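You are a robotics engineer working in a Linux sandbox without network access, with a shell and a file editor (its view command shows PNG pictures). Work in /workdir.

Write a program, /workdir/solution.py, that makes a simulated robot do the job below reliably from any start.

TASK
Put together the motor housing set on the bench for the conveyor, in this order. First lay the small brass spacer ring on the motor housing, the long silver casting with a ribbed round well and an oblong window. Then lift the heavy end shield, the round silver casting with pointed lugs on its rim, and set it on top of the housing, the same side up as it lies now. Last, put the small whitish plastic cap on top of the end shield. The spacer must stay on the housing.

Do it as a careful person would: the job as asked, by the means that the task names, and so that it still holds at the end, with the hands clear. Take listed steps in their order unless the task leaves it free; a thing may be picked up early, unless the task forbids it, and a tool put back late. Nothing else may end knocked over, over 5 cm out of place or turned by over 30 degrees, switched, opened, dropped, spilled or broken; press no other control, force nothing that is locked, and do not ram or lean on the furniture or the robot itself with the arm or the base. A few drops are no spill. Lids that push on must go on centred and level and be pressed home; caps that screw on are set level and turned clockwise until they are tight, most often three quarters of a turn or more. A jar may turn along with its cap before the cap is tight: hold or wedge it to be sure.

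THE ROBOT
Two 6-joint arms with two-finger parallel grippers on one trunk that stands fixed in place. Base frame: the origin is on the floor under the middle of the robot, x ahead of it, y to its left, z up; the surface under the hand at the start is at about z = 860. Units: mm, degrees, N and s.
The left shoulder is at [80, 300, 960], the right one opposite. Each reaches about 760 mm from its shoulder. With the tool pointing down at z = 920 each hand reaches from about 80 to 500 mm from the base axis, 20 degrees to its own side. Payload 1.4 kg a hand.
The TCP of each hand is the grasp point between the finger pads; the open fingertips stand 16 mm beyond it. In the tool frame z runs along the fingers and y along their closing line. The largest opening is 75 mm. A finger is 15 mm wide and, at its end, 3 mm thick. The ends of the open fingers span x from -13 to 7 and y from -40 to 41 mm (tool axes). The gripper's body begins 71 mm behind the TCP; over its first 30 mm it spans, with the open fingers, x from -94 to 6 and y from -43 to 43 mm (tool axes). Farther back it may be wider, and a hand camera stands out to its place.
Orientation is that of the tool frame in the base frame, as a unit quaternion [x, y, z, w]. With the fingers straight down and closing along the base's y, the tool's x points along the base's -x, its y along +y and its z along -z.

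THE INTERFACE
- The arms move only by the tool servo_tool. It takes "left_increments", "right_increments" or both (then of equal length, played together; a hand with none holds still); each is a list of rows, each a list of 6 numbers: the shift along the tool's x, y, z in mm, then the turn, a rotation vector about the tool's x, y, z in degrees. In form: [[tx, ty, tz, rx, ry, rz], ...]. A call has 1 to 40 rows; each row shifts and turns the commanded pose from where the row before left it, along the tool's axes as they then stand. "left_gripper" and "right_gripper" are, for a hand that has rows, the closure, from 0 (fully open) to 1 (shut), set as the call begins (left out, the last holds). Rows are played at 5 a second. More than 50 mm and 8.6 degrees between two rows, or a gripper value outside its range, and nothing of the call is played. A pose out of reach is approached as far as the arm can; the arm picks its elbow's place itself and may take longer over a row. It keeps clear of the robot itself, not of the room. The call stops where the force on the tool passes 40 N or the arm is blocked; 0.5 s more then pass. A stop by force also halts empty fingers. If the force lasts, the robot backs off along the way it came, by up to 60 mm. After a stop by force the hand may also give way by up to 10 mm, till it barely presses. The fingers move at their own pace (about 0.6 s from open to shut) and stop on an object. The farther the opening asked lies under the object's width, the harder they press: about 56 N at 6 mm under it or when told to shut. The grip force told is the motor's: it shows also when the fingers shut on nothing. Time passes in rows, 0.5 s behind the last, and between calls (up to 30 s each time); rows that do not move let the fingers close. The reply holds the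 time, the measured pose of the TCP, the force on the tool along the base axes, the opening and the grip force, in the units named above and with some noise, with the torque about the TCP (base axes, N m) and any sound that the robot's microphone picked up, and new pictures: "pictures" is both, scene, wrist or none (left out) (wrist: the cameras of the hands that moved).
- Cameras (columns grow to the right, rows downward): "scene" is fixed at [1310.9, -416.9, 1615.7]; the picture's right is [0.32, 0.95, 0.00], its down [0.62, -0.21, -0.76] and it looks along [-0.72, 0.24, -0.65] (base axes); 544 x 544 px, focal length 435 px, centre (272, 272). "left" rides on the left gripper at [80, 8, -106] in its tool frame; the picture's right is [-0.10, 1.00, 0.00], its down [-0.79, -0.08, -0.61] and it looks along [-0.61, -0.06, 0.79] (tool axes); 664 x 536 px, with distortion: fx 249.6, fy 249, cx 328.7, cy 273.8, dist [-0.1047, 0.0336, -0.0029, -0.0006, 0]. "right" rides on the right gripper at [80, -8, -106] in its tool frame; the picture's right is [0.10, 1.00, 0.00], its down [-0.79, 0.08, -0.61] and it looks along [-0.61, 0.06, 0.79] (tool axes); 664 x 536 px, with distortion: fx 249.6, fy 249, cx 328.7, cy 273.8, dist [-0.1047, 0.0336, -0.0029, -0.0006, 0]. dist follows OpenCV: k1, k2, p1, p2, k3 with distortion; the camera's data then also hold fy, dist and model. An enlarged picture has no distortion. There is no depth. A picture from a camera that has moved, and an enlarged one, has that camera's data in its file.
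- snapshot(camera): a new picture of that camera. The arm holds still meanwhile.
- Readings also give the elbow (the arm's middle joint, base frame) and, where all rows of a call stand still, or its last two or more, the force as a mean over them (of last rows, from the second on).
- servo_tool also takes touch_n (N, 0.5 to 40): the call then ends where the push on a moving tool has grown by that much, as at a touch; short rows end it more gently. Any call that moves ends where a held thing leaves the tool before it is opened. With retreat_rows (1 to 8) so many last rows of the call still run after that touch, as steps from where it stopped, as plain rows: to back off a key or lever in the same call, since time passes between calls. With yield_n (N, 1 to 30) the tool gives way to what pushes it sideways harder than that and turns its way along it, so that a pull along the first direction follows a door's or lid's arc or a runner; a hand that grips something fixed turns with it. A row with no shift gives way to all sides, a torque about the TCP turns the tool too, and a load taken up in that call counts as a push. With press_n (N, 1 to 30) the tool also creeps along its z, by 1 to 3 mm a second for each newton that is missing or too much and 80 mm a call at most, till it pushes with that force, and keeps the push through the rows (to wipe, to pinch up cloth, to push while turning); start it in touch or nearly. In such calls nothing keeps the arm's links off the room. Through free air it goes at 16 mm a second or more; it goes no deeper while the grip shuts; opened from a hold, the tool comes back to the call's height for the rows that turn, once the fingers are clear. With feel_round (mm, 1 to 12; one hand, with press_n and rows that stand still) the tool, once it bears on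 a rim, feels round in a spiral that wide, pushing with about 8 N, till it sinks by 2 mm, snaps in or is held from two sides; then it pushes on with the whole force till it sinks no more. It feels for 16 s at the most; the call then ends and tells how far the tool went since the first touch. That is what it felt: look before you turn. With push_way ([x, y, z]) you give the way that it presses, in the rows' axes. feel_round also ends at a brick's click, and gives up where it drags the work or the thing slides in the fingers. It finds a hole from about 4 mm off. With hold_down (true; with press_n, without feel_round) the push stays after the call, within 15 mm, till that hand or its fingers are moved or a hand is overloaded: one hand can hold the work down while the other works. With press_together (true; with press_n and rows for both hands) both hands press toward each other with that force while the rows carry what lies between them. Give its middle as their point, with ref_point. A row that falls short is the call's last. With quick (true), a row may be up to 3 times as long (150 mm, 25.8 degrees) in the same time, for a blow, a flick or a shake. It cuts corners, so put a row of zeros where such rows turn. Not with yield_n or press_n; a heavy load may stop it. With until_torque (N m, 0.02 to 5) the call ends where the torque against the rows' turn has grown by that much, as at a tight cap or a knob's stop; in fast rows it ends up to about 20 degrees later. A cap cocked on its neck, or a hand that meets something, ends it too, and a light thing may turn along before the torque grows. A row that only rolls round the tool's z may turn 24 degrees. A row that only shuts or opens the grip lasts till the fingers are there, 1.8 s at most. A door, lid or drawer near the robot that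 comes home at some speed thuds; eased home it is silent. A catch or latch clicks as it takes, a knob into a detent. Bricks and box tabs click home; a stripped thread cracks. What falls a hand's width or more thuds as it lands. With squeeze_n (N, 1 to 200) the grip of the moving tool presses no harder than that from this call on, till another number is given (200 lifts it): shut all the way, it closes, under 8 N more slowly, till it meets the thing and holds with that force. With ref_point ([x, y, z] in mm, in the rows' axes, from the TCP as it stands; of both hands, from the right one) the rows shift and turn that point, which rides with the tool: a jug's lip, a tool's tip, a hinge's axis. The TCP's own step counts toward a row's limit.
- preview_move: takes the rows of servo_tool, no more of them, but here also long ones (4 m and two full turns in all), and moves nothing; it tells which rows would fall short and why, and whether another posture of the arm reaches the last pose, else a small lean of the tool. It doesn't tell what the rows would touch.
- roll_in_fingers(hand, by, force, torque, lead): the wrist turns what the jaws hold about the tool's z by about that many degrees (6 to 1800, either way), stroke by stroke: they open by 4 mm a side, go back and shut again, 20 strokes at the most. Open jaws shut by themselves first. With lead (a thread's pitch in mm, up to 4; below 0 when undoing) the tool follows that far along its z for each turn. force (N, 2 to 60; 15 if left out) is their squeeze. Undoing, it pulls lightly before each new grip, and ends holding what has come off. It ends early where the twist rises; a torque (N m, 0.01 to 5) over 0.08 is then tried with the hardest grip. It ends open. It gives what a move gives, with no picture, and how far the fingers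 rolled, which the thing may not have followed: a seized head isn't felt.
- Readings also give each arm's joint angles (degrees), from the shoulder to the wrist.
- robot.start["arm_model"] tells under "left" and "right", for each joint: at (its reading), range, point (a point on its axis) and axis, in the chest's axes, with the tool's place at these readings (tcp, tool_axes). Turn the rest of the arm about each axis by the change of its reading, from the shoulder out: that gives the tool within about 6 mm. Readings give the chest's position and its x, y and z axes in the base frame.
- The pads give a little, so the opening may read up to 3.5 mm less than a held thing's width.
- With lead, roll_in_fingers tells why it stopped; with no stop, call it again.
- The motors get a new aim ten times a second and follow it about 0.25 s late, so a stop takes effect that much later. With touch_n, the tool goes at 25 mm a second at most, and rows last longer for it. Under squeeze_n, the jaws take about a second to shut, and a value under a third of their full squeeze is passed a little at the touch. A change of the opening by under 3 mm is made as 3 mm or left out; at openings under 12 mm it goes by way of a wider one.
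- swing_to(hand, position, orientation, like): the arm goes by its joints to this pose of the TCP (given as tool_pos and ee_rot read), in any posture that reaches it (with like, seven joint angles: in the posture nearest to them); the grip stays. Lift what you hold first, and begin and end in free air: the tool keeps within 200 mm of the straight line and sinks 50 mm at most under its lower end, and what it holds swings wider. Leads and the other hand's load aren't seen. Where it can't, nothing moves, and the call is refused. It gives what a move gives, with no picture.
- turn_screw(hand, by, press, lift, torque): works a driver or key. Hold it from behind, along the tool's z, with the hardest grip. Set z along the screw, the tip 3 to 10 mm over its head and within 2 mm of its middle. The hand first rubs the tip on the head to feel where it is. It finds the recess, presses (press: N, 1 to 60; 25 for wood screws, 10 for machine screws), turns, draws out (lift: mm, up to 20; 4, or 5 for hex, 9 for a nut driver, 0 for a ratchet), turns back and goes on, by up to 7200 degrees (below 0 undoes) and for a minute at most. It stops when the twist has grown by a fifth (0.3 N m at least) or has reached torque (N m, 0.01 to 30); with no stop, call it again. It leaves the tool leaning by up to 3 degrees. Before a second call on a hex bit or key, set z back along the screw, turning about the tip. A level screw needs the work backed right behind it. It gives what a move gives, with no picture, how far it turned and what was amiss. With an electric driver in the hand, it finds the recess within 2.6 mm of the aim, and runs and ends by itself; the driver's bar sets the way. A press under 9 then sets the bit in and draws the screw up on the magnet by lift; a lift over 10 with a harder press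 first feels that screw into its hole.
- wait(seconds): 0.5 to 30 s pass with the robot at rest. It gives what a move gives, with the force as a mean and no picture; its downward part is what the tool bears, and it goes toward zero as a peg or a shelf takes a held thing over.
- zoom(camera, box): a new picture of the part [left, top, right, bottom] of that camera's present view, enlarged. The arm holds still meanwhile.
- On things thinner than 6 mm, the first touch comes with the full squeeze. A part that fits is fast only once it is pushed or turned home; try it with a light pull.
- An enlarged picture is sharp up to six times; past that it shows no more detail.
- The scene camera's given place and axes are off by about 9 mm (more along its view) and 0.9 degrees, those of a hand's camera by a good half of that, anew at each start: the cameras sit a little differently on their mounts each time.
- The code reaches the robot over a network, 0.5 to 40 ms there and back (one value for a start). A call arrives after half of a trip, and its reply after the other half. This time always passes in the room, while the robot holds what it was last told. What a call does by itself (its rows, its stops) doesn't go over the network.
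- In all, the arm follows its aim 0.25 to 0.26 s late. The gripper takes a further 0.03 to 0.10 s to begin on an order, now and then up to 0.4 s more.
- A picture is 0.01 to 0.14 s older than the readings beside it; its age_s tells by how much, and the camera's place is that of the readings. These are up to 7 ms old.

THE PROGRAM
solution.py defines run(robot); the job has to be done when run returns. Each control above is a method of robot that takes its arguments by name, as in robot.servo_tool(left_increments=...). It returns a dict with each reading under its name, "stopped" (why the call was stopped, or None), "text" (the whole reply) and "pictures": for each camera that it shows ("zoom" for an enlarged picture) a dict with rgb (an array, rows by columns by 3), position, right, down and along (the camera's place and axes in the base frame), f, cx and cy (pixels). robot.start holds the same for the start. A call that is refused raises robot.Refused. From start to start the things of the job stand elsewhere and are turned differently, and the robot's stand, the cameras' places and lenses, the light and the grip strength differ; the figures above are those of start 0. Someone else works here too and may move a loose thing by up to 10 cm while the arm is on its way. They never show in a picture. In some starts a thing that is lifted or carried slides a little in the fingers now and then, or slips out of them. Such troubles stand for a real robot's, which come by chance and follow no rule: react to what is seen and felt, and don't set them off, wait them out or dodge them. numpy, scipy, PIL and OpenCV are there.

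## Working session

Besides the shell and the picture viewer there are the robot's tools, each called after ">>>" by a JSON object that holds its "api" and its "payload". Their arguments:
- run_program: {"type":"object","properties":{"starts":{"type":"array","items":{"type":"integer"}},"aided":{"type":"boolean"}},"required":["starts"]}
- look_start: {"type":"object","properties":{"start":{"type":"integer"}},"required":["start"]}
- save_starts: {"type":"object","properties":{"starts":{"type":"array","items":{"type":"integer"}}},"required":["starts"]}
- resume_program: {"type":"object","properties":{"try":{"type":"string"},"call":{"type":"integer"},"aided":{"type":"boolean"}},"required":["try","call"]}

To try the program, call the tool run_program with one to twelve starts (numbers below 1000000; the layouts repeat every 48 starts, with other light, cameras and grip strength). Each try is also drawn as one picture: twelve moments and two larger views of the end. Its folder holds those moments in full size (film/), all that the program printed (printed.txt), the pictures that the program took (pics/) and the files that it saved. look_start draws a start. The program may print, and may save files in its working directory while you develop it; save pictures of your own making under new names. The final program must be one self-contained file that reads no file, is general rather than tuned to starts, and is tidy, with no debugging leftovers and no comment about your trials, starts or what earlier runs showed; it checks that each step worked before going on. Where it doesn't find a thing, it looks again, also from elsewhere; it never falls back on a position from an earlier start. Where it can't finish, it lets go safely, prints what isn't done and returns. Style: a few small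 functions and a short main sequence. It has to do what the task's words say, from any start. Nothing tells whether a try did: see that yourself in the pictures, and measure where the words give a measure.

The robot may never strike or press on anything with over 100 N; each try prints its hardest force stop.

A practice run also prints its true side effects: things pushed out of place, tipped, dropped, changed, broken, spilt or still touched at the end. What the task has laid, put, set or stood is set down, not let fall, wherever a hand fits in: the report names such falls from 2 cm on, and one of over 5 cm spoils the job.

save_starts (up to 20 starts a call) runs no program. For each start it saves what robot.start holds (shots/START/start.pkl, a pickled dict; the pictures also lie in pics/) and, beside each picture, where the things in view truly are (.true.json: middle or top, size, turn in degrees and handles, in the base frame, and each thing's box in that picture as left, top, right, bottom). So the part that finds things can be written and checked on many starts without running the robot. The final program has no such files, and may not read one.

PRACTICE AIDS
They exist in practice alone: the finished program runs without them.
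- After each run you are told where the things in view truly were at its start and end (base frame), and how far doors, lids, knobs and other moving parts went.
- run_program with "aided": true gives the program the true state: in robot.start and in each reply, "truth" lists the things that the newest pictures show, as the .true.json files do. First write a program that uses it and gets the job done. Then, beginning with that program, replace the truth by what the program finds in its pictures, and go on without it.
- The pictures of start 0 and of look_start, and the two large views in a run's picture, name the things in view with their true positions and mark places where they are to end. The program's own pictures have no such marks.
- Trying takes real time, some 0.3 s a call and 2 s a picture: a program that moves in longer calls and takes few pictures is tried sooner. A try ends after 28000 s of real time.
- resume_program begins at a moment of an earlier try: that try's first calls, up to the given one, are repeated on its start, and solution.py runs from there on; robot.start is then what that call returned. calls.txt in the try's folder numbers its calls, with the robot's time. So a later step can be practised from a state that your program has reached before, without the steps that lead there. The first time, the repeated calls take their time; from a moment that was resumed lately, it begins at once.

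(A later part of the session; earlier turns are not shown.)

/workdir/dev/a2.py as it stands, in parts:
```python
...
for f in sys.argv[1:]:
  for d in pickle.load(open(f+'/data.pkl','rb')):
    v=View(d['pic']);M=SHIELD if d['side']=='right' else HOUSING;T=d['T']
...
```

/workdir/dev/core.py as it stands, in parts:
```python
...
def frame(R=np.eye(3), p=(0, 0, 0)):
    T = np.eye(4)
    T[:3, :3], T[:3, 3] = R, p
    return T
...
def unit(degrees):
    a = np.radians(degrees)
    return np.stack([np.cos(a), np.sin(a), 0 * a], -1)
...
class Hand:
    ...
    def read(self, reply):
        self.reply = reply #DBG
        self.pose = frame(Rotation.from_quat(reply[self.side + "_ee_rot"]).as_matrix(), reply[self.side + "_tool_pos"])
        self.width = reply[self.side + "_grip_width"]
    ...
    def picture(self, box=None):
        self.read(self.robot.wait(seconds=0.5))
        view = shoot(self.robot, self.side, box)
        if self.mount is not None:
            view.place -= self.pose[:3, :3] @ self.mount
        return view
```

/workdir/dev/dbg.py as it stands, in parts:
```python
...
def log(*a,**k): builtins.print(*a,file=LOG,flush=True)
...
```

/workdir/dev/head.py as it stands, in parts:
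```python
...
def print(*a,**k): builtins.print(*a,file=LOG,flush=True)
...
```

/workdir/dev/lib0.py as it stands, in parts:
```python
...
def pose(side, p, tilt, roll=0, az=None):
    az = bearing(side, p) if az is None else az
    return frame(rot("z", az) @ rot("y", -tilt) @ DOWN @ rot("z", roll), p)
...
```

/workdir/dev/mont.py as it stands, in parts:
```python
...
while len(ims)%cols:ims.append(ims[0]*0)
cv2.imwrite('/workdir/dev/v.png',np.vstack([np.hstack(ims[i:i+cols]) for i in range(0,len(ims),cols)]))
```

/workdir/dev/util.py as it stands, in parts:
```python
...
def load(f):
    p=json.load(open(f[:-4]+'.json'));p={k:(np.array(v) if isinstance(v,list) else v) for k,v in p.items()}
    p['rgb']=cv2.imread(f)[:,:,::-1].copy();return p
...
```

>>> {"api": "run_program", "payload": {"starts": [0,2,7,8,11,19,24,29,33,36,39,47], "aided": true}}

```text
start 0: the program ran to its end; ended at 70 s after 58 calls; force stops 0; side effects: none; picture: runs/024_start0/film.png
truly, at the start (base frame, mm): twelve millimetre brass spacer middle [433.0, 222.0, 866.0], turned -121.0 degrees; motor housing middle [545.0, -20.0, 899.0], turned 0.0 degrees; end shield middle [578.0, -438.0, 884.0], turned 51.0 degrees; blanking cap middle [666.0, 290.0, 870.0], turned -146.0 degrees; kitchen scale tare button middle [604.0, 495.0, 879.0], slid to -0.0 (shut 0.0, open 2.0); kitchen scale middle [690.0, 550.0, 869.0], turned -90.0 degrees; ball bearing middle [816.0, 328.0, 872.0], turned -90.0 degrees; ball bearing middle [816.0, 233.0, 872.0], turned -70.0 degrees
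truly, at the end (base frame, mm): twelve millimetre brass spacer middle [433.0, 222.0, 866.0], turned -121.0 degrees; motor housing middle [545.0, -20.0, 899.0], turned 0.0 degrees; end shield middle [578.0, -438.0, 884.0], turned 51.0 degrees; blanking cap middle [666.0, 290.0, 870.0], turned -146.0 degrees
truly, parts that move: kitchen scale tare button slides from 0 (shut) to 2 (open) mm: -0 at the start, -0 to -0 on the way, -0 at the end; heater start button slides from 0 (shut) to 4 (open) mm: -0 at the start, -0 to -0 on the way, -0 at the end; mains switch turns from -45 (shut) to 45 (open) degrees: 45 at the start, 45 to 45 on the way, 45 at the end; gauge plunger slides from 0 (shut) to 35 (open) mm: -0 at the start, -0 to -0 on the way, -0 at the end

start 2: the program ran to its end; ended at 59 s after 52 calls; force stops 0; side effects: none; picture: runs/024_start2/film.png
truly, at the start (base frame, mm): twelve millimetre brass spacer middle [527.0, 199.0, 866.0], turned -117.0 degrees; motor housing middle [557.0, -100.0, 899.0], turned 0.0 degrees; end shield middle [548.0, -503.0, 884.0], turned 1.0 degrees; blanking cap middle [646.0, 262.0, 870.0], turned -91.0 degrees; kitchen scale tare button middle [654.0, 495.0, 879.0], slid to -0.0 (shut 0.0, open 2.0); kitchen scale middle [740.0, 550.0, 869.0], turned -90.0 degrees; ball bearing middle [828.0, 248.0, 872.0], turned -90.0 degrees
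truly, at the end (base frame, mm): twelve millimetre brass spacer middle [527.0, 199.0, 866.0], turned -117.0 degrees; motor housing middle [557.0, -100.0, 899.0], turned 0.0 degrees; end shield middle [548.0, -503.0, 884.0], turned 1.0 degrees; blanking cap middle [646.0, 262.0, 870.0], turned -91.0 degrees
truly, parts that move: kitchen scale tare button slides from 0 (shut) to 2 (open) mm: -0 at the start, -0 to -0 on the way, -0 at the end; heater start button slides from 0 (shut) to 4 (open) mm: -0 at the start, -0 to -0 on the way, -0 at the end; gauge plunger slides from 0 (shut) to 35 (open) mm: -0 at the start, -0 to -0 on the way, -0 at the end

start 7: the program ran to its end; ended at 58 s after 52 calls; force stops 0; side effects: none; picture: runs/024_start7/film.png
truly, at the start (base frame, mm): twelve millimetre brass spacer middle [462.0, 86.0, 866.0], turned -89.0 degrees; motor housing middle [608.0, -149.0, 899.0], turned 5.0 degrees; end shield middle [574.0, -488.0, 884.0], turned -90.0 degrees; blanking cap middle [611.0, 190.0, 870.0], turned -105.0 degrees; kitchen scale tare button middle [654.0, 545.0, 879.0], slid to -0.0 (shut 0.0, open 2.0); ball bearing middle [828.0, 190.0, 872.0], turned -90.0 degrees
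truly, at the end (base frame, mm): twelve millimetre brass spacer middle [462.0, 86.0, 866.0], turned -89.0 degrees; motor housing middle [608.0, -149.0, 899.0], turned 5.0 degrees; end shield middle [574.0, -488.0, 884.0], turned -90.0 degrees; blanking cap middle [611.0, 190.0, 870.0], turned -105.0 degrees
truly, parts that move: kitchen scale tare button slides from 0 (shut) to 2 (open) mm: -0 at the start, -0 to -0 on the way, -0 at the end; gauge plunger slides from 0 (shut) to 35 (open) mm: -0 at the start, -0 to -0 on the way, -0 at the end

start 8: the program ran to its end; ended at 68 s after 58 calls; force stops 0; side effects: none; picture: runs/024_start8/film.png
truly, at the start (base frame, mm): twelve millimetre brass spacer middle [326.0, 177.0, 866.0], turned -7.0 degrees; motor housing middle [619.0, 45.0, 899.0], turned 175.0 degrees; end shield middle [514.0, -363.0, 884.0], turned -126.0 degrees; blanking cap middle [480.0, 270.0, 870.0], turned -90.0 degrees; ball bearing middle [708.0, 283.0, 872.0], turned -70.0 degrees; ball bearing middle [708.0, 378.0, 872.0], turned -90.0 degrees; kitchen scale tare button middle [604.0, 545.0, 879.0], slid to -0.0 (shut 0.0, open 2.0); bearing tray middle [750.0, 330.0, 877.0], turned -90.0 degrees; ball bearing middle [791.0, 378.0, 872.0], turned -50.0 degrees; kitchen scale middle [690.0, 600.0, 869.0], turned -90.0 degrees
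truly, at the end (base frame, mm): twelve millimetre brass spacer middle [326.0, 177.0, 866.0], turned -7.0 degrees; motor housing middle [619.0, 45.0, 899.0], turned 175.0 degrees; end shield middle [514.0, -363.0, 884.0], turned -126.0 degrees; blanking cap middle [487.0, 327.0, 870.0], turned -93.0 degrees
truly, parts that move: kitchen scale tare button slides from 0 (shut) to 2 (open) mm: -0 at the start, -0 to -0 on the way, -0 at the end; gauge plunger slides from 0 (shut) to 35 (open) mm: -0 at the start, -0 to -0 on the way, -0 at the end

start 11: the program ran to its end; ended at 61 s after 52 calls; force stops 0; side effects: none; picture: runs/024_start11/film.png
truly, at the start (base frame, mm): twelve millimetre brass spacer middle [426.0, 335.0, 866.0], turned 155.0 degrees; motor housing middle [593.0, 135.0, 899.0], turned -1.0 degrees; end shield middle [588.0, -363.0, 884.0], turned 36.0 degrees; blanking cap middle [672.0, 403.0, 870.0], turned -168.0 degrees
truly, at the end (base frame, mm): twelve millimetre brass spacer middle [426.0, 335.0, 866.0], turned 155.0 degrees; motor housing middle [593.0, 135.0, 899.0], turned -1.0 degrees; end shield middle [588.0, -363.0, 884.0], turned 36.0 degrees; blanking cap middle [672.0, 403.0, 870.0], turned -168.0 degrees
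truly, parts that move: heater start button slides from 0 (shut) to 4 (open) mm: -0 at the start, -0 to -0 on the way, -0 at the end; kitchen scale tare button slides from 0 (shut) to 2 (open) mm: -0 at the start, -0 to -0 on the way, -0 at the end; gauge plunger slides from 0 (shut) to 35 (open) mm: -0 at the start, -0 to -0 on the way, -0 at the end

start 19: the program ran to its end; ended at 55 s after 52 calls; force stops 0; side effects: none; picture: runs/024_start19/film.png
truly, at the start (base frame, mm): twelve millimetre brass spacer middle [373.0, 494.0, 866.0], turned -73.0 degrees; motor housing middle [645.0, 240.0, 899.0], turned 8.0 degrees; end shield middle [490.0, -179.0, 884.0], turned 52.0 degrees; blanking cap middle [570.0, 562.0, 870.0], turned -5.0 degrees; steel pinion middle [640.0, -500.0, 871.0], turned -90.0 degrees
truly, at the end (base frame, mm): twelve millimetre brass spacer middle [373.0, 494.0, 866.0], turned -73.0 degrees; motor housing middle [645.0, 240.0, 899.0], turned 8.0 degrees; end shield middle [490.0, -179.0, 884.0], turned 52.0 degrees; blanking cap middle [570.0, 562.0, 870.0], turned -5.0 degrees
truly, parts that move: kitchen scale tare button slides from 0 (shut) to 2 (open) mm: -0 at the start, -0 to -0 on the way, -0 at the end; heater start button slides from 0 (shut) to 4 (open) mm: -0 at the start, -0 to -0 on the way, -0 at the end; end zone switch turns from -45 (shut) to 45 (open) degrees: 0 at the start, 0 to 0 on the way, 0 at the end; line switch turns from -45 (shut) to 45 (open) degrees: 0 at the start, 0 to 0 on the way, 0 at the end; mains switch turns from -45 (shut) to 45 (open) degrees: 45 at the start, 45 to 45 on the way, 45 at the end; index button slides from 0 (shut) to 4 (open) mm: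 -0 at the start, -0 to -0 on the way, -0 at the end; gauge plunger slides from 0 (shut) to 35 (open) mm: -0 at the start, -0 to -0 on the way, -0 at the end

start 24: the program ran to its end; ended at 57 s after 52 calls; force stops 0; side effects: none; picture: runs/024_start24/film.png
truly, at the start (base frame, mm): twelve millimetre brass spacer middle [371.0, 431.0, 866.0], turned -95.0 degrees; motor housing middle [723.0, 121.0, 899.0], turned -176.0 degrees; end shield middle [491.0, -221.0, 884.0], turned -97.0 degrees; blanking cap middle [602.0, 497.0, 870.0], turned 125.0 degrees; steel pinion middle [640.0, -500.0, 871.0], turned -90.0 degrees; ball bearing middle [778.0, 382.0, 872.0], turned -70.0 degrees; upper bench drawer middle [489.0, -703.0, 713.0], slid to 0.0 (shut 0.0, open 380.0); ball bearing middle [778.0, 477.0, 872.0], turned -90.0 degrees; bearing tray middle [820.0, 429.0, 877.0], turned -90.0 degrees
truly, at the end (base frame, mm): twelve millimetre brass spacer middle [371.0, 431.0, 866.0], turned -95.0 degrees; motor housing middle [723.0, 121.0, 899.0], turned -176.0 degrees; end shield middle [491.0, -221.0, 884.0], turned -97.0 degrees; blanking cap middle [602.0, 497.0, 870.0], turned 125.0 degrees
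truly, parts that move: upper bench drawer slides from 0 (shut) to 380 (open) mm: 0 at the start, 0 to 0 on the way, 0 at the end; heater start button slides from 0 (shut) to 4 (open) mm: -0 at the start, -0 to -0 on the way, -0 at the end; kitchen scale tare button slides from 0 (shut) to 2 (open) mm: -0 at the start, -0 to -0 on the way, -0 at the end; line switch turns from -45 (shut) to 45 (open) degrees: 0 at the start, 0 to 0 on the way, 0 at the end; index button slides from 0 (shut) to 4 (open) mm: -0 at the start, -0 to -0 on the way, -0 at the end; gauge plunger slides from 0 (shut) to 35 (open) mm: -0 at the start, -0 to -0 on the way, -0 at the end; press button slides from 0 (shut) to 4 (open) mm: -0 at the start, -0 to -0 on the way, -0 at the end; end zone switch turns from -45 (shut) to 45 (open) degrees: 0 at the start, 0 to 0 on the way, 0 at the end

start 29: the program ran to its end; ended at 59 s after 52 calls; force stops 0; side effects: none; picture: runs/024_start29/film.png
truly, at the start (base frame, mm): twelve millimetre brass spacer middle [363.0, -14.0, 866.0], turned 39.0 degrees; motor housing middle [626.0, -137.0, 899.0], turned -1.0 degrees; end shield middle [524.0, -494.0, 884.0], turned -90.0 degrees; blanking cap middle [635.0, 111.0, 870.0], turned -61.0 degrees; kitchen scale tare button middle [604.0, 545.0, 879.0], slid to -0.0 (shut 0.0, open 2.0); ball bearing middle [778.0, 184.0, 872.0], turned -90.0 degrees; kitchen scale middle [690.0, 600.0, 869.0], turned -90.0 degrees; ball bearing middle [778.0, 89.0, 872.0], turned -70.0 degrees
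truly, at the end (base frame, mm): twelve millimetre brass spacer middle [363.0, -14.0, 866.0], turned 39.0 degrees; motor housing middle [626.0, -137.0, 899.0], turned -1.0 degrees; end shield middle [524.0, -494.0, 884.0], turned -90.0 degrees; blanking cap middle [635.0, 111.0, 870.0], turned -61.0 degrees
truly, parts that move: kitchen scale tare button slides from 0 (shut) to 2 (open) mm: -0 at the start, -0 to -0 on the way, -0 at the end; end zone switch turns from -45 (shut) to 45 (open) degrees: 0 at the start, 0 to 0 on the way, 0 at the end; mains switch turns from -45 (shut) to 45 (open) degrees: 45 at the start, 45 to 45 on the way, 45 at the end; gauge plunger slides from 0 (shut) to 35 (open) mm: -0 at the start, -0 to -0 on the way, -0 at the end; index button slides from 0 (shut) to 4 (open) mm: -0 at the start, -0 to -0 on the way, -0 at the end; press button slides from 0 (shut) to 4 (open) mm: -0 at the start, -0 to -0 on the way, -0 at the end; line switch turns from -45 (shut) to 45 (open) degrees: 0 at the start, 0 to 0 on the way, 0 at the end; emergency stop slides from 0 (shut) to 8 (open) mm: 0 at the start, 0 to 0 on the way, 0 at the end

start 33: the program ran to its end; ended at 72 s after 58 calls; force stops 0; side effects: none; picture: runs/024_start33/film.png
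truly, at the start (base frame, mm): twelve millimetre brass spacer middle [460.0, 251.0, 866.0], turned -37.0 degrees; motor housing middle [581.0, 6.0, 899.0], turned 14.0 degrees; end shield middle [667.0, -371.0, 884.0], turned -88.0 degrees; blanking cap middle [748.0, 233.0, 870.0], turned 2.0 degrees
truly, at the end (base frame, mm): twelve millimetre brass spacer middle [456.0, 308.0, 866.0], turned -33.0 degrees; motor housing middle [581.0, 6.0, 899.0], turned 14.0 degrees; end shield middle [667.0, -371.0, 884.0], turned -88.0 degrees; blanking cap middle [748.0, 233.0, 870.0], turned 2.0 degrees
truly, parts that move: kitchen scale tare button slides from 0 (shut) to 2 (open) mm: -0 at the start, -0 to -0 on the way, -0 at the end; end zone switch turns from -45 (shut) to 45 (open) degrees: 0 at the start, 0 to 0 on the way, 0 at the end; mains switch turns from -45 (shut) to 45 (open) degrees: 45 at the start, 45 to 45 on the way, 45 at the end; gauge plunger slides from 0 (shut) to 35 (open) mm: -0 at the start, -0 to -0 on the way, -0 at the end

start 36: the program ran to its end; ended at 61 s after 52 calls; force stops 0; side effects: none; picture: runs/024_start36/film.png
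truly, at the start (base frame, mm): twelve millimetre brass spacer middle [432.0, 400.0, 866.0], turned -119.0 degrees; motor housing middle [710.0, 98.0, 899.0], turned -180.0 degrees; end shield middle [624.0, -239.0, 884.0], turned -90.0 degrees; blanking cap middle [763.0, 319.0, 870.0], turned -58.0 degrees; steel pinion middle [740.0, -500.0, 871.0], turned -90.0 degrees; kitchen scale tare button middle [704.0, 745.0, 879.0], slid to -0.0 (shut 0.0, open 2.0)
truly, at the end (base frame, mm): twelve millimetre brass spacer middle [432.0, 400.0, 866.0], turned -119.0 degrees; motor housing middle [710.0, 98.0, 899.0], turned -180.0 degrees; end shield middle [624.0, -239.0, 884.0], turned -90.0 degrees; blanking cap middle [763.0, 319.0, 870.0], turned -58.0 degrees
truly, parts that move: kitchen scale tare button slides from 0 (shut) to 2 (open) mm: -0 at the start, -0 to -0 on the way, -0 at the end; end zone switch turns from -45 (shut) to 45 (open) degrees: 0 at the start, 0 to 0 on the way, 0 at the end; mains switch turns from -45 (shut) to 45 (open) degrees: 45 at the start, 45 to 45 on the way, 45 at the end; line switch turns from -45 (shut) to 45 (open) degrees: 0 at the start, 0 to 0 on the way, 0 at the end; gauge plunger slides from 0 (shut) to 35 (open) mm: -0 at the start, -0 to -0 on the way, -0 at the end

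start 39: the program ran to its end; ended at 61 s after 52 calls; force stops 0; side effects: none; picture: runs/024_start39/film.png
truly, at the start (base frame, mm): twelve millimetre brass spacer middle [472.0, 151.0, 866.0], turned 176.0 degrees; motor housing middle [577.0, -78.0, 899.0], turned -1.0 degrees; end shield middle [657.0, -433.0, 884.0], turned 99.0 degrees; blanking cap middle [716.0, 257.0, 870.0], turned -8.0 degrees; kitchen scale tare button middle [704.0, 495.0, 879.0], slid to -0.0 (shut 0.0, open 2.0)
truly, at the end (base frame, mm): twelve millimetre brass spacer middle [472.0, 151.0, 866.0], turned 176.0 degrees; motor housing middle [577.0, -78.0, 899.0], turned -1.0 degrees; end shield middle [657.0, -433.0, 884.0], turned 99.0 degrees; blanking cap middle [716.0, 257.0, 870.0], turned -8.0 degrees
truly, parts that move: kitchen scale tare button slides from 0 (shut) to 2 (open) mm: -0 at the start, -0 to -0 on the way, -0 at the end; heater start button slides from 0 (shut) to 4 (open) mm: -0 at the start, -0 to -0 on the way, -0 at the end; gauge plunger slides from 0 (shut) to 35 (open) mm: -0 at the start, -0 to -0 on the way, -0 at the end

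start 47: the program ran to its end; ended at 64 s after 58 calls; force stops 0; side effects: none; picture: runs/024_start47/film.png
truly, at the start (base frame, mm): twelve millimetre brass spacer middle [389.0, 252.0, 866.0], turned -175.0 degrees; motor housing middle [507.0, -53.0, 899.0], turned 177.0 degrees; end shield middle [514.0, -460.0, 884.0], turned 14.0 degrees; blanking cap middle [614.0, 263.0, 870.0], turned -71.0 degrees; kitchen scale tare button middle [604.0, 495.0, 879.0], slid to -0.0 (shut 0.0, open 2.0); ball bearing middle [709.0, 328.0, 872.0], turned -90.0 degrees; ball bearing middle [709.0, 233.0, 872.0], turned -70.0 degrees; bearing tray middle [751.0, 280.0, 877.0], turned -90.0 degrees
truly, at the end (base frame, mm): twelve millimetre brass spacer middle [389.0, 252.0, 866.0], turned -175.0 degrees; motor housing middle [507.0, -53.0, 899.0], turned 177.0 degrees; end shield middle [514.0, -460.0, 884.0], turned 14.0 degrees; blanking cap middle [614.0, 263.0, 870.0], turned -71.0 degrees
truly, parts that move: kitchen scale tare button slides from 0 (shut) to 2 (open) mm: -0 at the start, -0 to -0 on the way, -0 at the end; heater start button slides from 0 (shut) to 4 (open) mm: -0 at the start, -0 to -0 on the way, -0 at the end; gauge plunger slides from 0 (shut) to 35 (open) mm: -0 at the start, -0 to -0 on the way, -0 at the end
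```

```bash
cd /workdir; cat > dev/show.py <<'EOF'
import sys,pickle,cv2,numpy as np,glob
# show.py cols height keys(comma) runs...
cols=int(sys.argv[1]);H=int(sys.argv[2]);ims=[]
for r in sys.argv[4:]:
    D=pickle.load(open(r+'/data.pkl','rb'))
    for k in sys.argv[3].split(','):
        if k not in D: continue
        a=D[k]['rgb'][:,:,::-1];a=cv2.resize(a,(int(a.shape[1]*H/a.shape[0]),H),interpolation=cv2.INTER_AREA)
        cv2.putText(a,r.split('start')[-1]+' '+k,(4,14),0,.45,(0,0,255),1);ims.append(a)
W=max(a.shape[1] for a in ims);ims=[np.pad(a,((0,0),(0,W-a.shape[1]),(0,0))) for a in ims]
while len(ims)%cols:ims.append(ims[0]*0)
cv2.imwrite('/workdir/dev/v.png',np.vstack([np.hstack(ims[i:i+cols]) for i in range(0,len(ims),cols)]))
EOF
python3 dev/show.py 4 420 scene runs/024_*; cp dev/v.png dev/m0.png; python3 dev/show.py 4 330 left_spacer_110z,left_spacer_45z,left_cap_110z,left_cap_45z runs/024_start{0,2,7,19}; cp dev/v.png dev/m1.png
```

```text
(no output)
```

View /workdir/dev/m0.png

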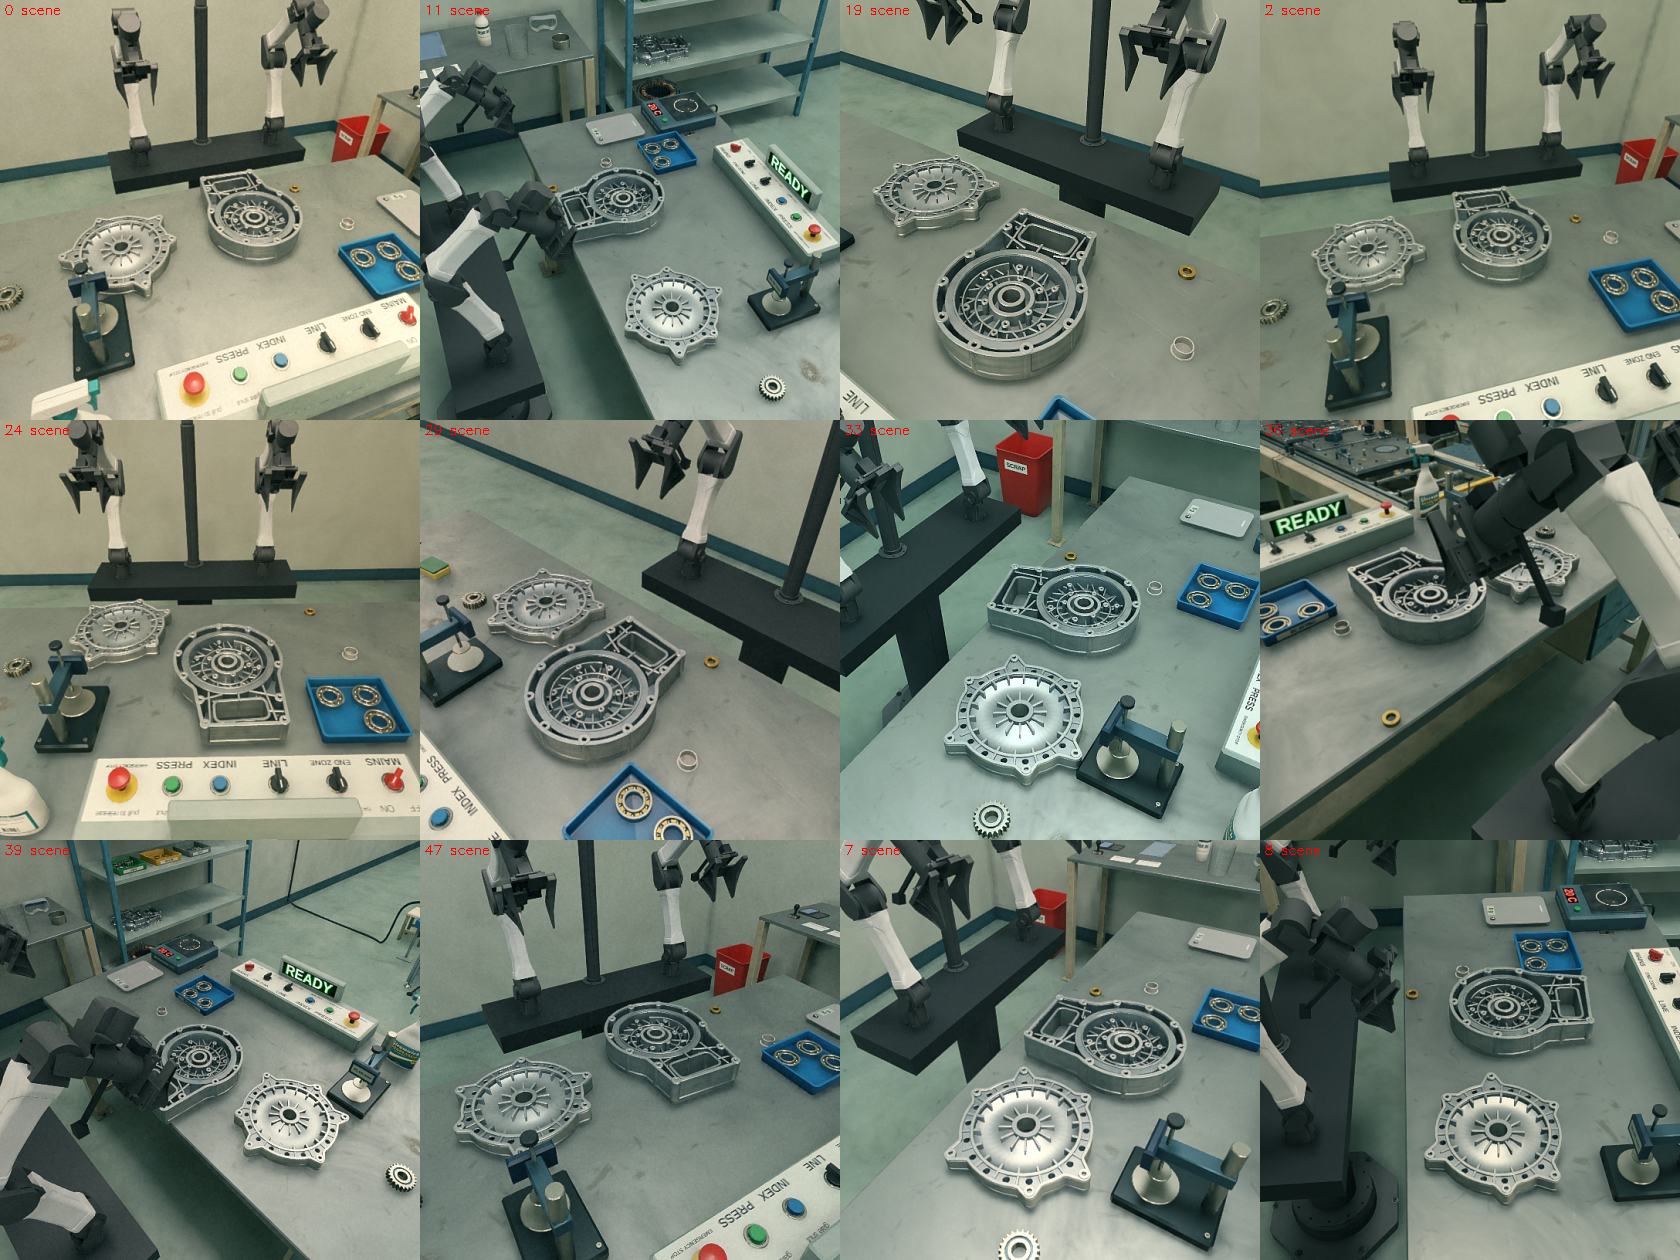

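View /workdir/dev/m1.png

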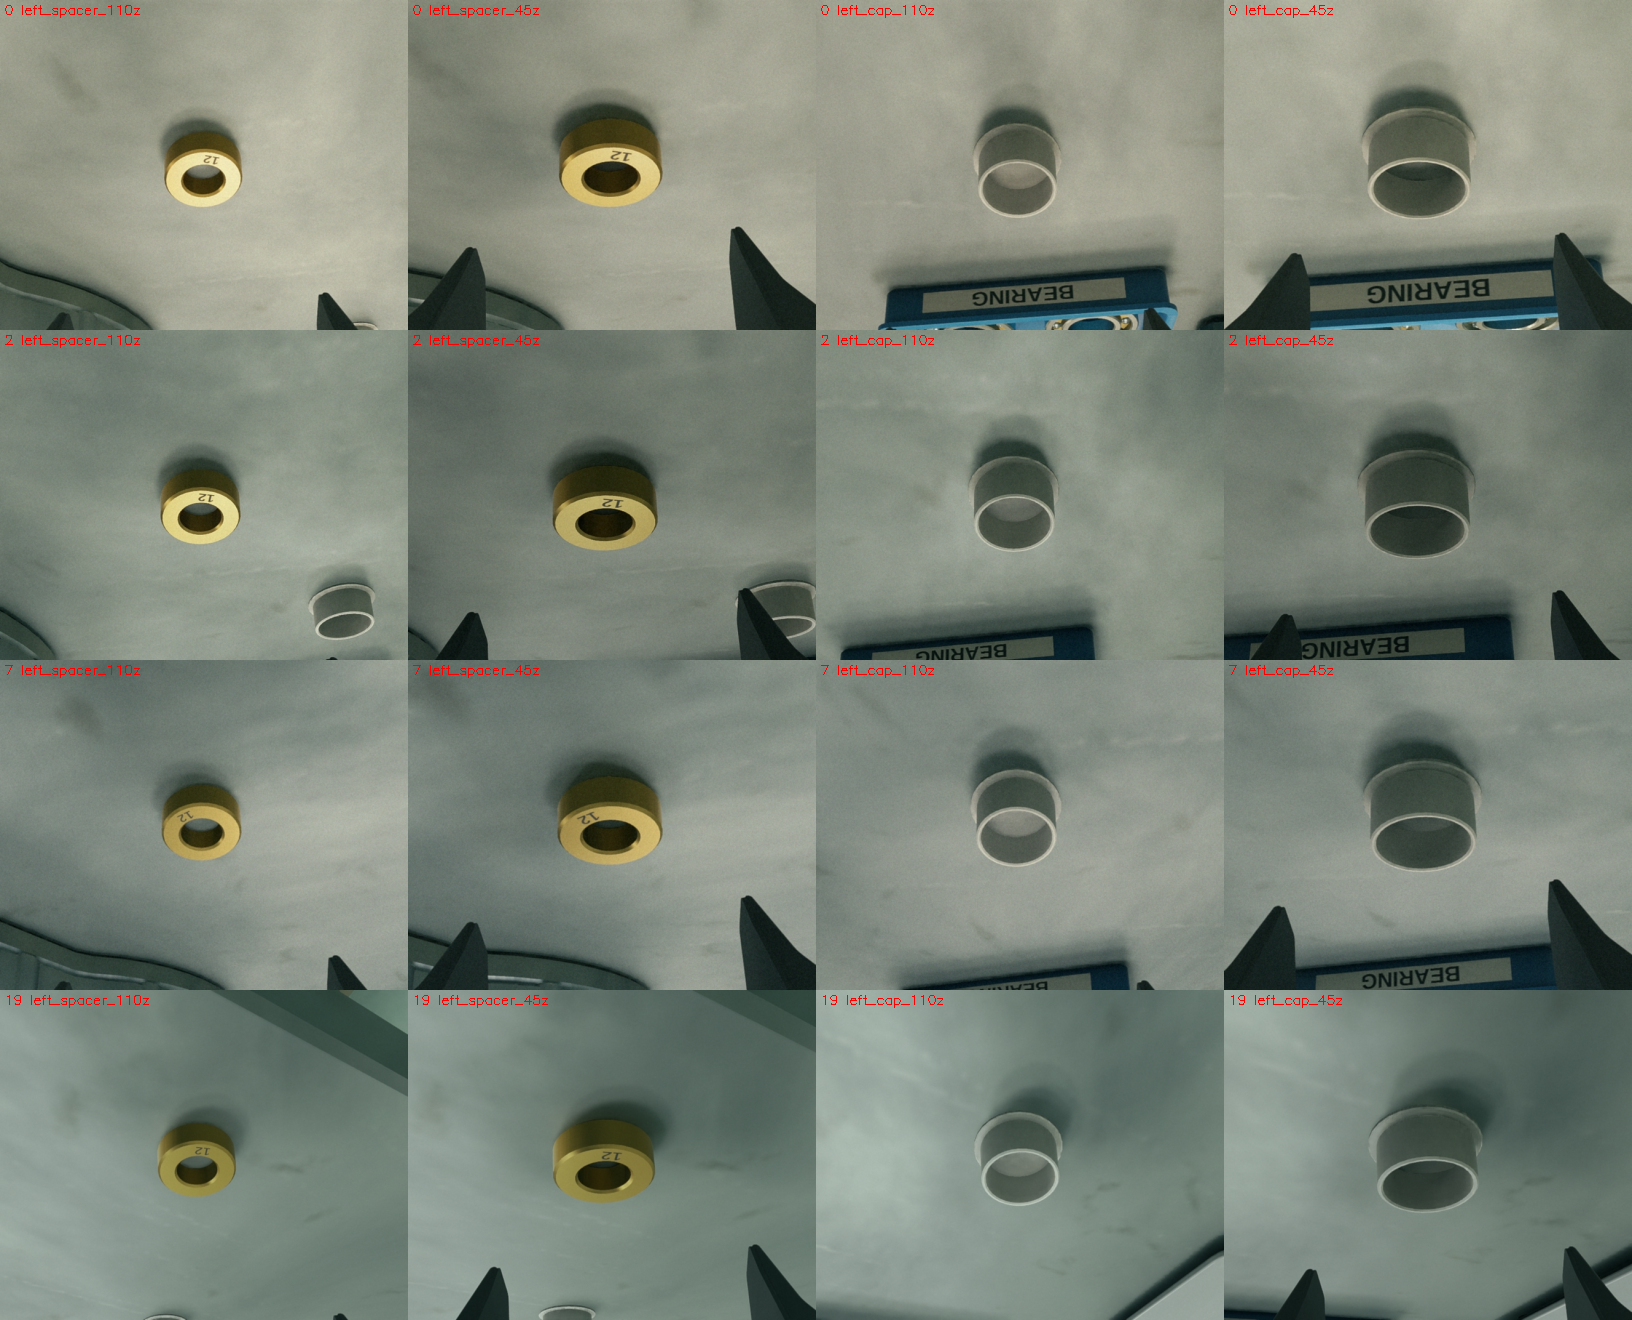

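```bash
cd /workdir; cat > dev/vis.py <<'EOF'
class View:
    def __init__(self, picture):
        left, _, right = np.linalg.svd(np.array([picture["right"], picture["down"], picture["along"]], float))
        self.axes, self.place = left @ right, np.array(picture["position"], float)
        self.focal = np.array([picture["f"], picture.get("fy", picture["f"])])
        self.centre, self.dist = np.array([picture["cx"], picture["cy"]]) - 0.5, picture.get("dist")
        self.rgb = picture["rgb"] #DBG
        rgb = cv2.GaussianBlur(picture["rgb"].astype(np.float32), (0, 0), 0.8)
        rgb /= np.median(rgb / (rgb.mean(2, keepdims=True) + 1), axis=(0, 1))
        self.layers = {"grey": np.log(rgb.mean(2) + 10), "brass": np.log(np.maximum(rgb[..., 0] - rgb[..., 2], 5) + 15)}
    def project(self, points):
        x, y, z = np.moveaxis(((points - self.place) @ self.axes.T).astype(np.float32), -1, 0)
        z = np.maximum(z, np.hypot(x, y) / 2.5 + 1)
        x, y = x / z, y / z
        if self.dist is not None:
            k1, k2, p1, p2, k3 = self.dist
            r2 = x * x + y * y
            k = 1 + r2 * (k1 + r2 * (k2 + r2 * k3))
            x, y = x * k + 2 * p1 * x * y + p2 * (r2 + 2 * x * x), y * k + p1 * (r2 + 2 * y * y) + 2 * p2 * x * y
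        return np.stack([x, y], -1) * self.focal + self.centre
    def sample(self, points, layer):
        return cv2.remap(self.layers[layer], self.project(points).astype(np.float32), None, cv2.INTER_LINEAR, borderValue=np.nan)
def shoot(robot, camera, box=None):
    if box is None:
        return View(robot.snapshot(camera=camera)["pictures"][camera])
    return View(robot.zoom(camera=camera, box=[int(v) for v in box])["pictures"]["zoom"])
def circles(rings, n=32):
    """Edge points and their normals (towards the brighter side) of rings given as x, y, z, radius, polarity."""
    out = unit((np.arange(n) + 0.5) * 360 / n)
    return np.vstack([out * r + [x, y, z] for x, y, z, r, _ in rings]), np.vstack([out * ring[4] for ring in rings])
def agreement(view, model, poses, width, layer="grey"):
    points, normals = model
    scores = []
    for batch in np.array_split(poses, len(poses) // 2000 + 1):
        dark, bright = (view.sample((points + side * width * normals) @ batch[:, :3, :3].mT + batch[:, None, :3, 3], layer) for side in (-1, 1))
        scores.append(np.nan_to_num(np.tanh(4 * (bright - dark))).mean(1))
    return np.concatenate(scores)
def varied(pose, changes):
    poses = np.tile(pose, (len(changes), 1, 1))
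    poses[:, :3, :3] = Rotation.from_rotvec(changes[:, 3:], degrees=True).as_matrix() @ pose[:3, :3]
    poses[:, :3, 3] += changes[:, :3]
    return poses
def search(view, model, pose, radius, step, layer="grey"):
    grid = np.mgrid[-radius:radius:step, -radius:radius:step].reshape(2, -1).T
    poses = varied(pose, np.pad(grid, ((0, 0), (0, 4))))
    s = agreement(view, model, poses, 0.7 * step, layer)
    return poses[s.argmax()], s.max()
def refine(view, model, pose, spread, widths, layer="grey"):
    random = np.random.default_rng(0)
    mean, cov = np.zeros(6), np.diag(np.square(spread))
    for width in np.geomspace(*widths, 16):
        tries = random.multivariate_normal(mean, cov, 400)
        best = tries[np.argsort(-agreement(view, model, varied(pose, tries), width, layer))[:40]]
        mean, cov = best.mean(0), 0.3 * cov + np.cov(best.T)
    fitted = varied(pose, mean[None])
    return fitted[0], agreement(view, model, fitted, widths[1], layer)[0]
EOF
cat > dev/t1.py <<'EOF'
exec(open('dev/core.py').read());exec(open('dev/vis.py').read())
import pickle,glob,time
np.set_printoptions(suppress=True,precision=1,linewidth=220)
C=lambda L:[(0,0,z,r,s) for r,z,s in L]
M={'shield':circles(C([(19.9, 0, 1), (30.1, -0.5, -1), (112.4, -1.8, 1), (118.6, -1.8, -1)])),
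'housing':circles(C([(17.7, 0, 1), (26.1, 0, -1), (37.1, -6, 1), (44.5, -5.5, -1), (107.3, 10, 1), (125.5, 7.2, -1)])),
'spacer':circles(C([(11,0,1),(18.3,0,-1)])),'cap':circles(C([(17.4,0,1),(19,0,-1)]))}
Z={'shield':908,'housing':920,'spacer':872,'cap':880};LAY={'spacer':'brass'}
def tr(D):
    T={t['name'].split()[-1]:t for t in D['truth']};P={n:np.array(T[n]['centre']) for n in M}
    P['housing']+=43*unit(T['housing']['yaw'])
    for n in P:P[n][2]=Z[n]
    return P,T
if __name__=='__main__':
  for r in sorted(glob.glob('runs/024_*')):
    D=pickle.load(open(r+'/data.pkl','rb'));P,T=tr(D);v=View(D['scene']);print(r,v.place)
    for n in M:
        big=n in('shield','housing');t0=time.time();l=LAY.get(n,'grey')
        g,s=search(v,M[n],frame(p=[550,0,Z[n]]),650,4,l) if big else search(v,M[n],frame(p=[550,300,Z[n]]),350,2,l)
        z=View(D['z_'+n]);g2,s2=search(z,M[n],frame(p=P[n]),100,3 if big else 1.5,l)
        g3,s3=refine(z,M[n],g2,[2,2,0,0,0,0],(2,1.2) if big else (1,.7),l)
        print('  %8s'%n,'native',g[:2,3]-P[n][:2],'%.2f'%s,'zoom',g2[:2,3]-P[n][:2],'%.2f'%s2,g3[:2,3]-P[n][:2],'%.2f'%s3,'%.1fs'%(time.time()-t0))
EOF
python3 -c "import numpy,scipy,cv2;print(numpy.__version__,scipy.__version__,cv2.__version__)"; nproc; python3 dev/t1.py
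```

```text
2.3.5 1.16.1 4.12.0
2
runs/024_start0 [1310.9 -416.9 1615.7]
    shield native [ 26. -12.] 0.44 zoom [ 23. -13.] 0.36 [ 23.5 -12.2] 0.36 1.2s
   housing native [ 28. -22.] 0.64 zoom [ 29. -22.] 0.59 [ 29.6 -21.6] 0.50 1.7s
    spacer native [ 39. -32.] 0.38 zoom [ 36.5 -29.5] 0.72 [ 36.8 -29.2] 0.64 0.6s
       cap native [172. -84.] 0.25 zoom [ 29. -31.] 0.33 [ 28.5 -31. ] 0.29 0.6s
runs/024_start11 [   50.7 -1291.8  2306.9]
    shield native [-28. -31.] 0.41 zoom [-28. -31.] 0.34 [-26.8 -30.4] 0.24 1.0s
   housing native [-36.  -48.2] 0.68 zoom [-37. -46.] 0.63 [-39.1 -46.8] 0.54 1.4s
    spacer native [-30. -51.] 0.41 zoom [-31.  -50.5] 0.63 [-31.1 -50.7] 0.55 0.6s
       cap native [158. -55.] 0.14 zoom [-41.5 -58. ] 0.32 [-41.8 -57.2] 0.34 0.6s
runs/024_start19 [1121.4  647.6 1576.2]
    shield native [14.  5.] 0.70 zoom [14.  8.] 0.72 [13.2  6.9] 0.65 0.9s
   housing native [8.4 8. ] 0.90 zoom [8. 5.] 0.87 [7.2 6.7] 0.91 1.4s
    spacer native [7. 4.] 0.81 zoom [6.5 3.5] 0.78 [7.1 3.5] 0.72 0.6s
       cap native [6. 4.] 0.39 zoom [5.  3.5] 0.80 [5.3 3.6] 0.80 0.6s
runs/024_start2 [1310.  -362.8 1575.7]
    shield native [12. -7.] 0.66 zoom [11. -7.] 0.76 [ 9.8 -5.7] 0.74 0.9s
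   housing native [ 4. -2.] 0.74 zoom [ 2. -1.] 0.80 [ 1.6 -1.2] 0.67 1.4s
    spacer native [-3.  1.] 0.44 zoom [-4.   3.5] 0.74 [-4.7  3. ] 0.68 0.6s
       cap native [180.  -8.] 0.20 zoom [-5.5  5. ] 0.77 [-5.6  5.7] 0.85 0.6s
runs/024_start24 [1356.6   71.8 1539.9]
    shield native [-7. 15.] 0.54 zoom [-10.  14.] 0.59 [-9.1 14.1] 0.55 0.9s
   housing native [-12.1   8. ] 0.78 zoom [-10.   8.] 0.83 [-11.5   7.7] 0.80 1.4s
    spacer native [-17.   7.] 0.36 zoom [-20.5   8. ] 0.72 [-20.1   8.2] 0.66 0.6s
       cap native [160. -15.] 0.23 zoom [-19.   8.] 0.74 [-19.1   7.4] 0.82 0.6s
runs/024_start29 [1044.6  332.3 1646.5]
    shield native [-16.  12.] 0.72 zoom [-16.  11.] 0.79 [-17.1  11.9] 0.76 0.9s
   housing native [-9.   7.8] 0.91 zoom [-10.   8.] 0.85 [-9.1  9.2] 0.81 1.5s
    spacer native [-7. 14.] 0.78 zoom [-8.5 12.5] 0.81 [-8.4 13.2] 0.76 0.6s
       cap native [-7.  9.] 0.40 zoom [-7.   9.5] 0.88 [-7.   9.8] 0.87 0.6s
runs/024_start33 [1074.9 -996.1 1856.3]
    shield native [-19. -11.] 0.78 zoom [-16. -10.] 0.79 [-16.8 -11.4] 0.81 1.0s
   housing native [-10.7 -14.4] 0.81 zoom [-10. -16.] 0.83 [ -9.6 -14.4] 0.86 1.5s
    spacer native [ -8. -17.] 0.73 zoom [ -8.5 -16. ] 0.86 [ -9.  -15.9] 0.75 0.6s
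       cap native [-10. -19.] 0.31 zoom [-10. -19.] 0.81 [ -9.7 -19. ] 0.81 0.7s
runs/024_start36 [ -77.5  665.5 1547.3]
    shield native [ 52. 337.] 0.40 zoom [-10.   8.] 0.27 [-10.3   8.8] 0.26 1.0s
   housing native [-7. 12.] 0.68 zoom [-4. 11.] 0.75 [-5.5 10.3] 0.72 1.5s
    spacer native [-8. 12.] 0.92 zoom [-7. 11.] 0.96 [-7.3 11. ] 0.91 0.6s
       cap native [-5. 13.] 0.25 zoom [-5.5 12.5] 0.80 [-6.  12.8] 0.88 0.6s
runs/024_start39 [  75.7 -684.2 1756.4]
    shield native [-9. 11.] 0.74 zoom [-10.  11.] 0.78 [-10.9  10. ] 0.78 1.0s
   housing native [-16.    8.8] 0.90 zoom [-16.   8.] 0.90 [-17.2   8.7] 0.86 1.4s
    spacer native [386.  45.] 0.27 zoom [ 93.5 -53.5] 0.37 [ 93.6 -53.1] 0.33 0.6s
       cap native [-150. -285.] 0.20 zoom [-20.5  11. ] 0.71 [-19.9  11.5] 0.85 0.6s
runs/024_start47 [1199.6 -592.9 1528.4]
    shield native [ 10. -22.] 0.63 zoom [ 11. -22.] 0.60 [ 10.1 -20.5] 0.53 1.0s
   housing native [ 11.9 -23.3] 0.65 zoom [ 14. -25.] 0.71 [ 13.3 -25. ] 0.69 1.5s
    spacer native [ 17. -34.] 0.51 zoom [ 15.5 -34. ] 0.72 [ 16.2 -33.3] 0.65 0.6s
       cap native [182.  35.] 0.25 zoom [  9.5 -31. ] 0.49 [  9.7 -30.4] 0.59 0.6s
runs/024_start7 [ 874.5 -894.4 1581.9]
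    shield native [10. -6.] 0.41 zoom [ 8. -7.] 0.33 [ 8.2 -7.8] 0.24 1.0s
   housing native [ 13.2 -20.7] 0.71 zoom [ 11. -19.] 0.66 [ 12.  -19.3] 0.62 1.5s
    spacer native [ 20. -30.] 0.52 zoom [ 18.5 -29.5] 0.79 [ 18.2 -29.3] 0.69 0.6s
       cap native [225. -22.] 0.21 zoom [ 12.5 -29.5] 0.46 [ 12.4 -29.2] 0.43 0.6s
runs/024_start8 [  363.1 -1124.   1930.2]
    shield native [-10.  21.] 0.84 zoom [-10.  20.] 0.84 [-10.4  20.2] 0.78 1.0s
   housing native [-0.2 17.3] 0.85 zoom [-1. 17.] 0.88 [-2.1 17.2] 0.80 1.5s
    spacer native [ 0. 25.] 0.74 zoom [-1. 26.] 0.88 [-0.6 26. ] 0.79 0.6s
       cap native [ 0. 24.] 0.22 zoom [ 0.5 23. ] 0.93 [ 0.5 23.3] 0.91 0.6s
```

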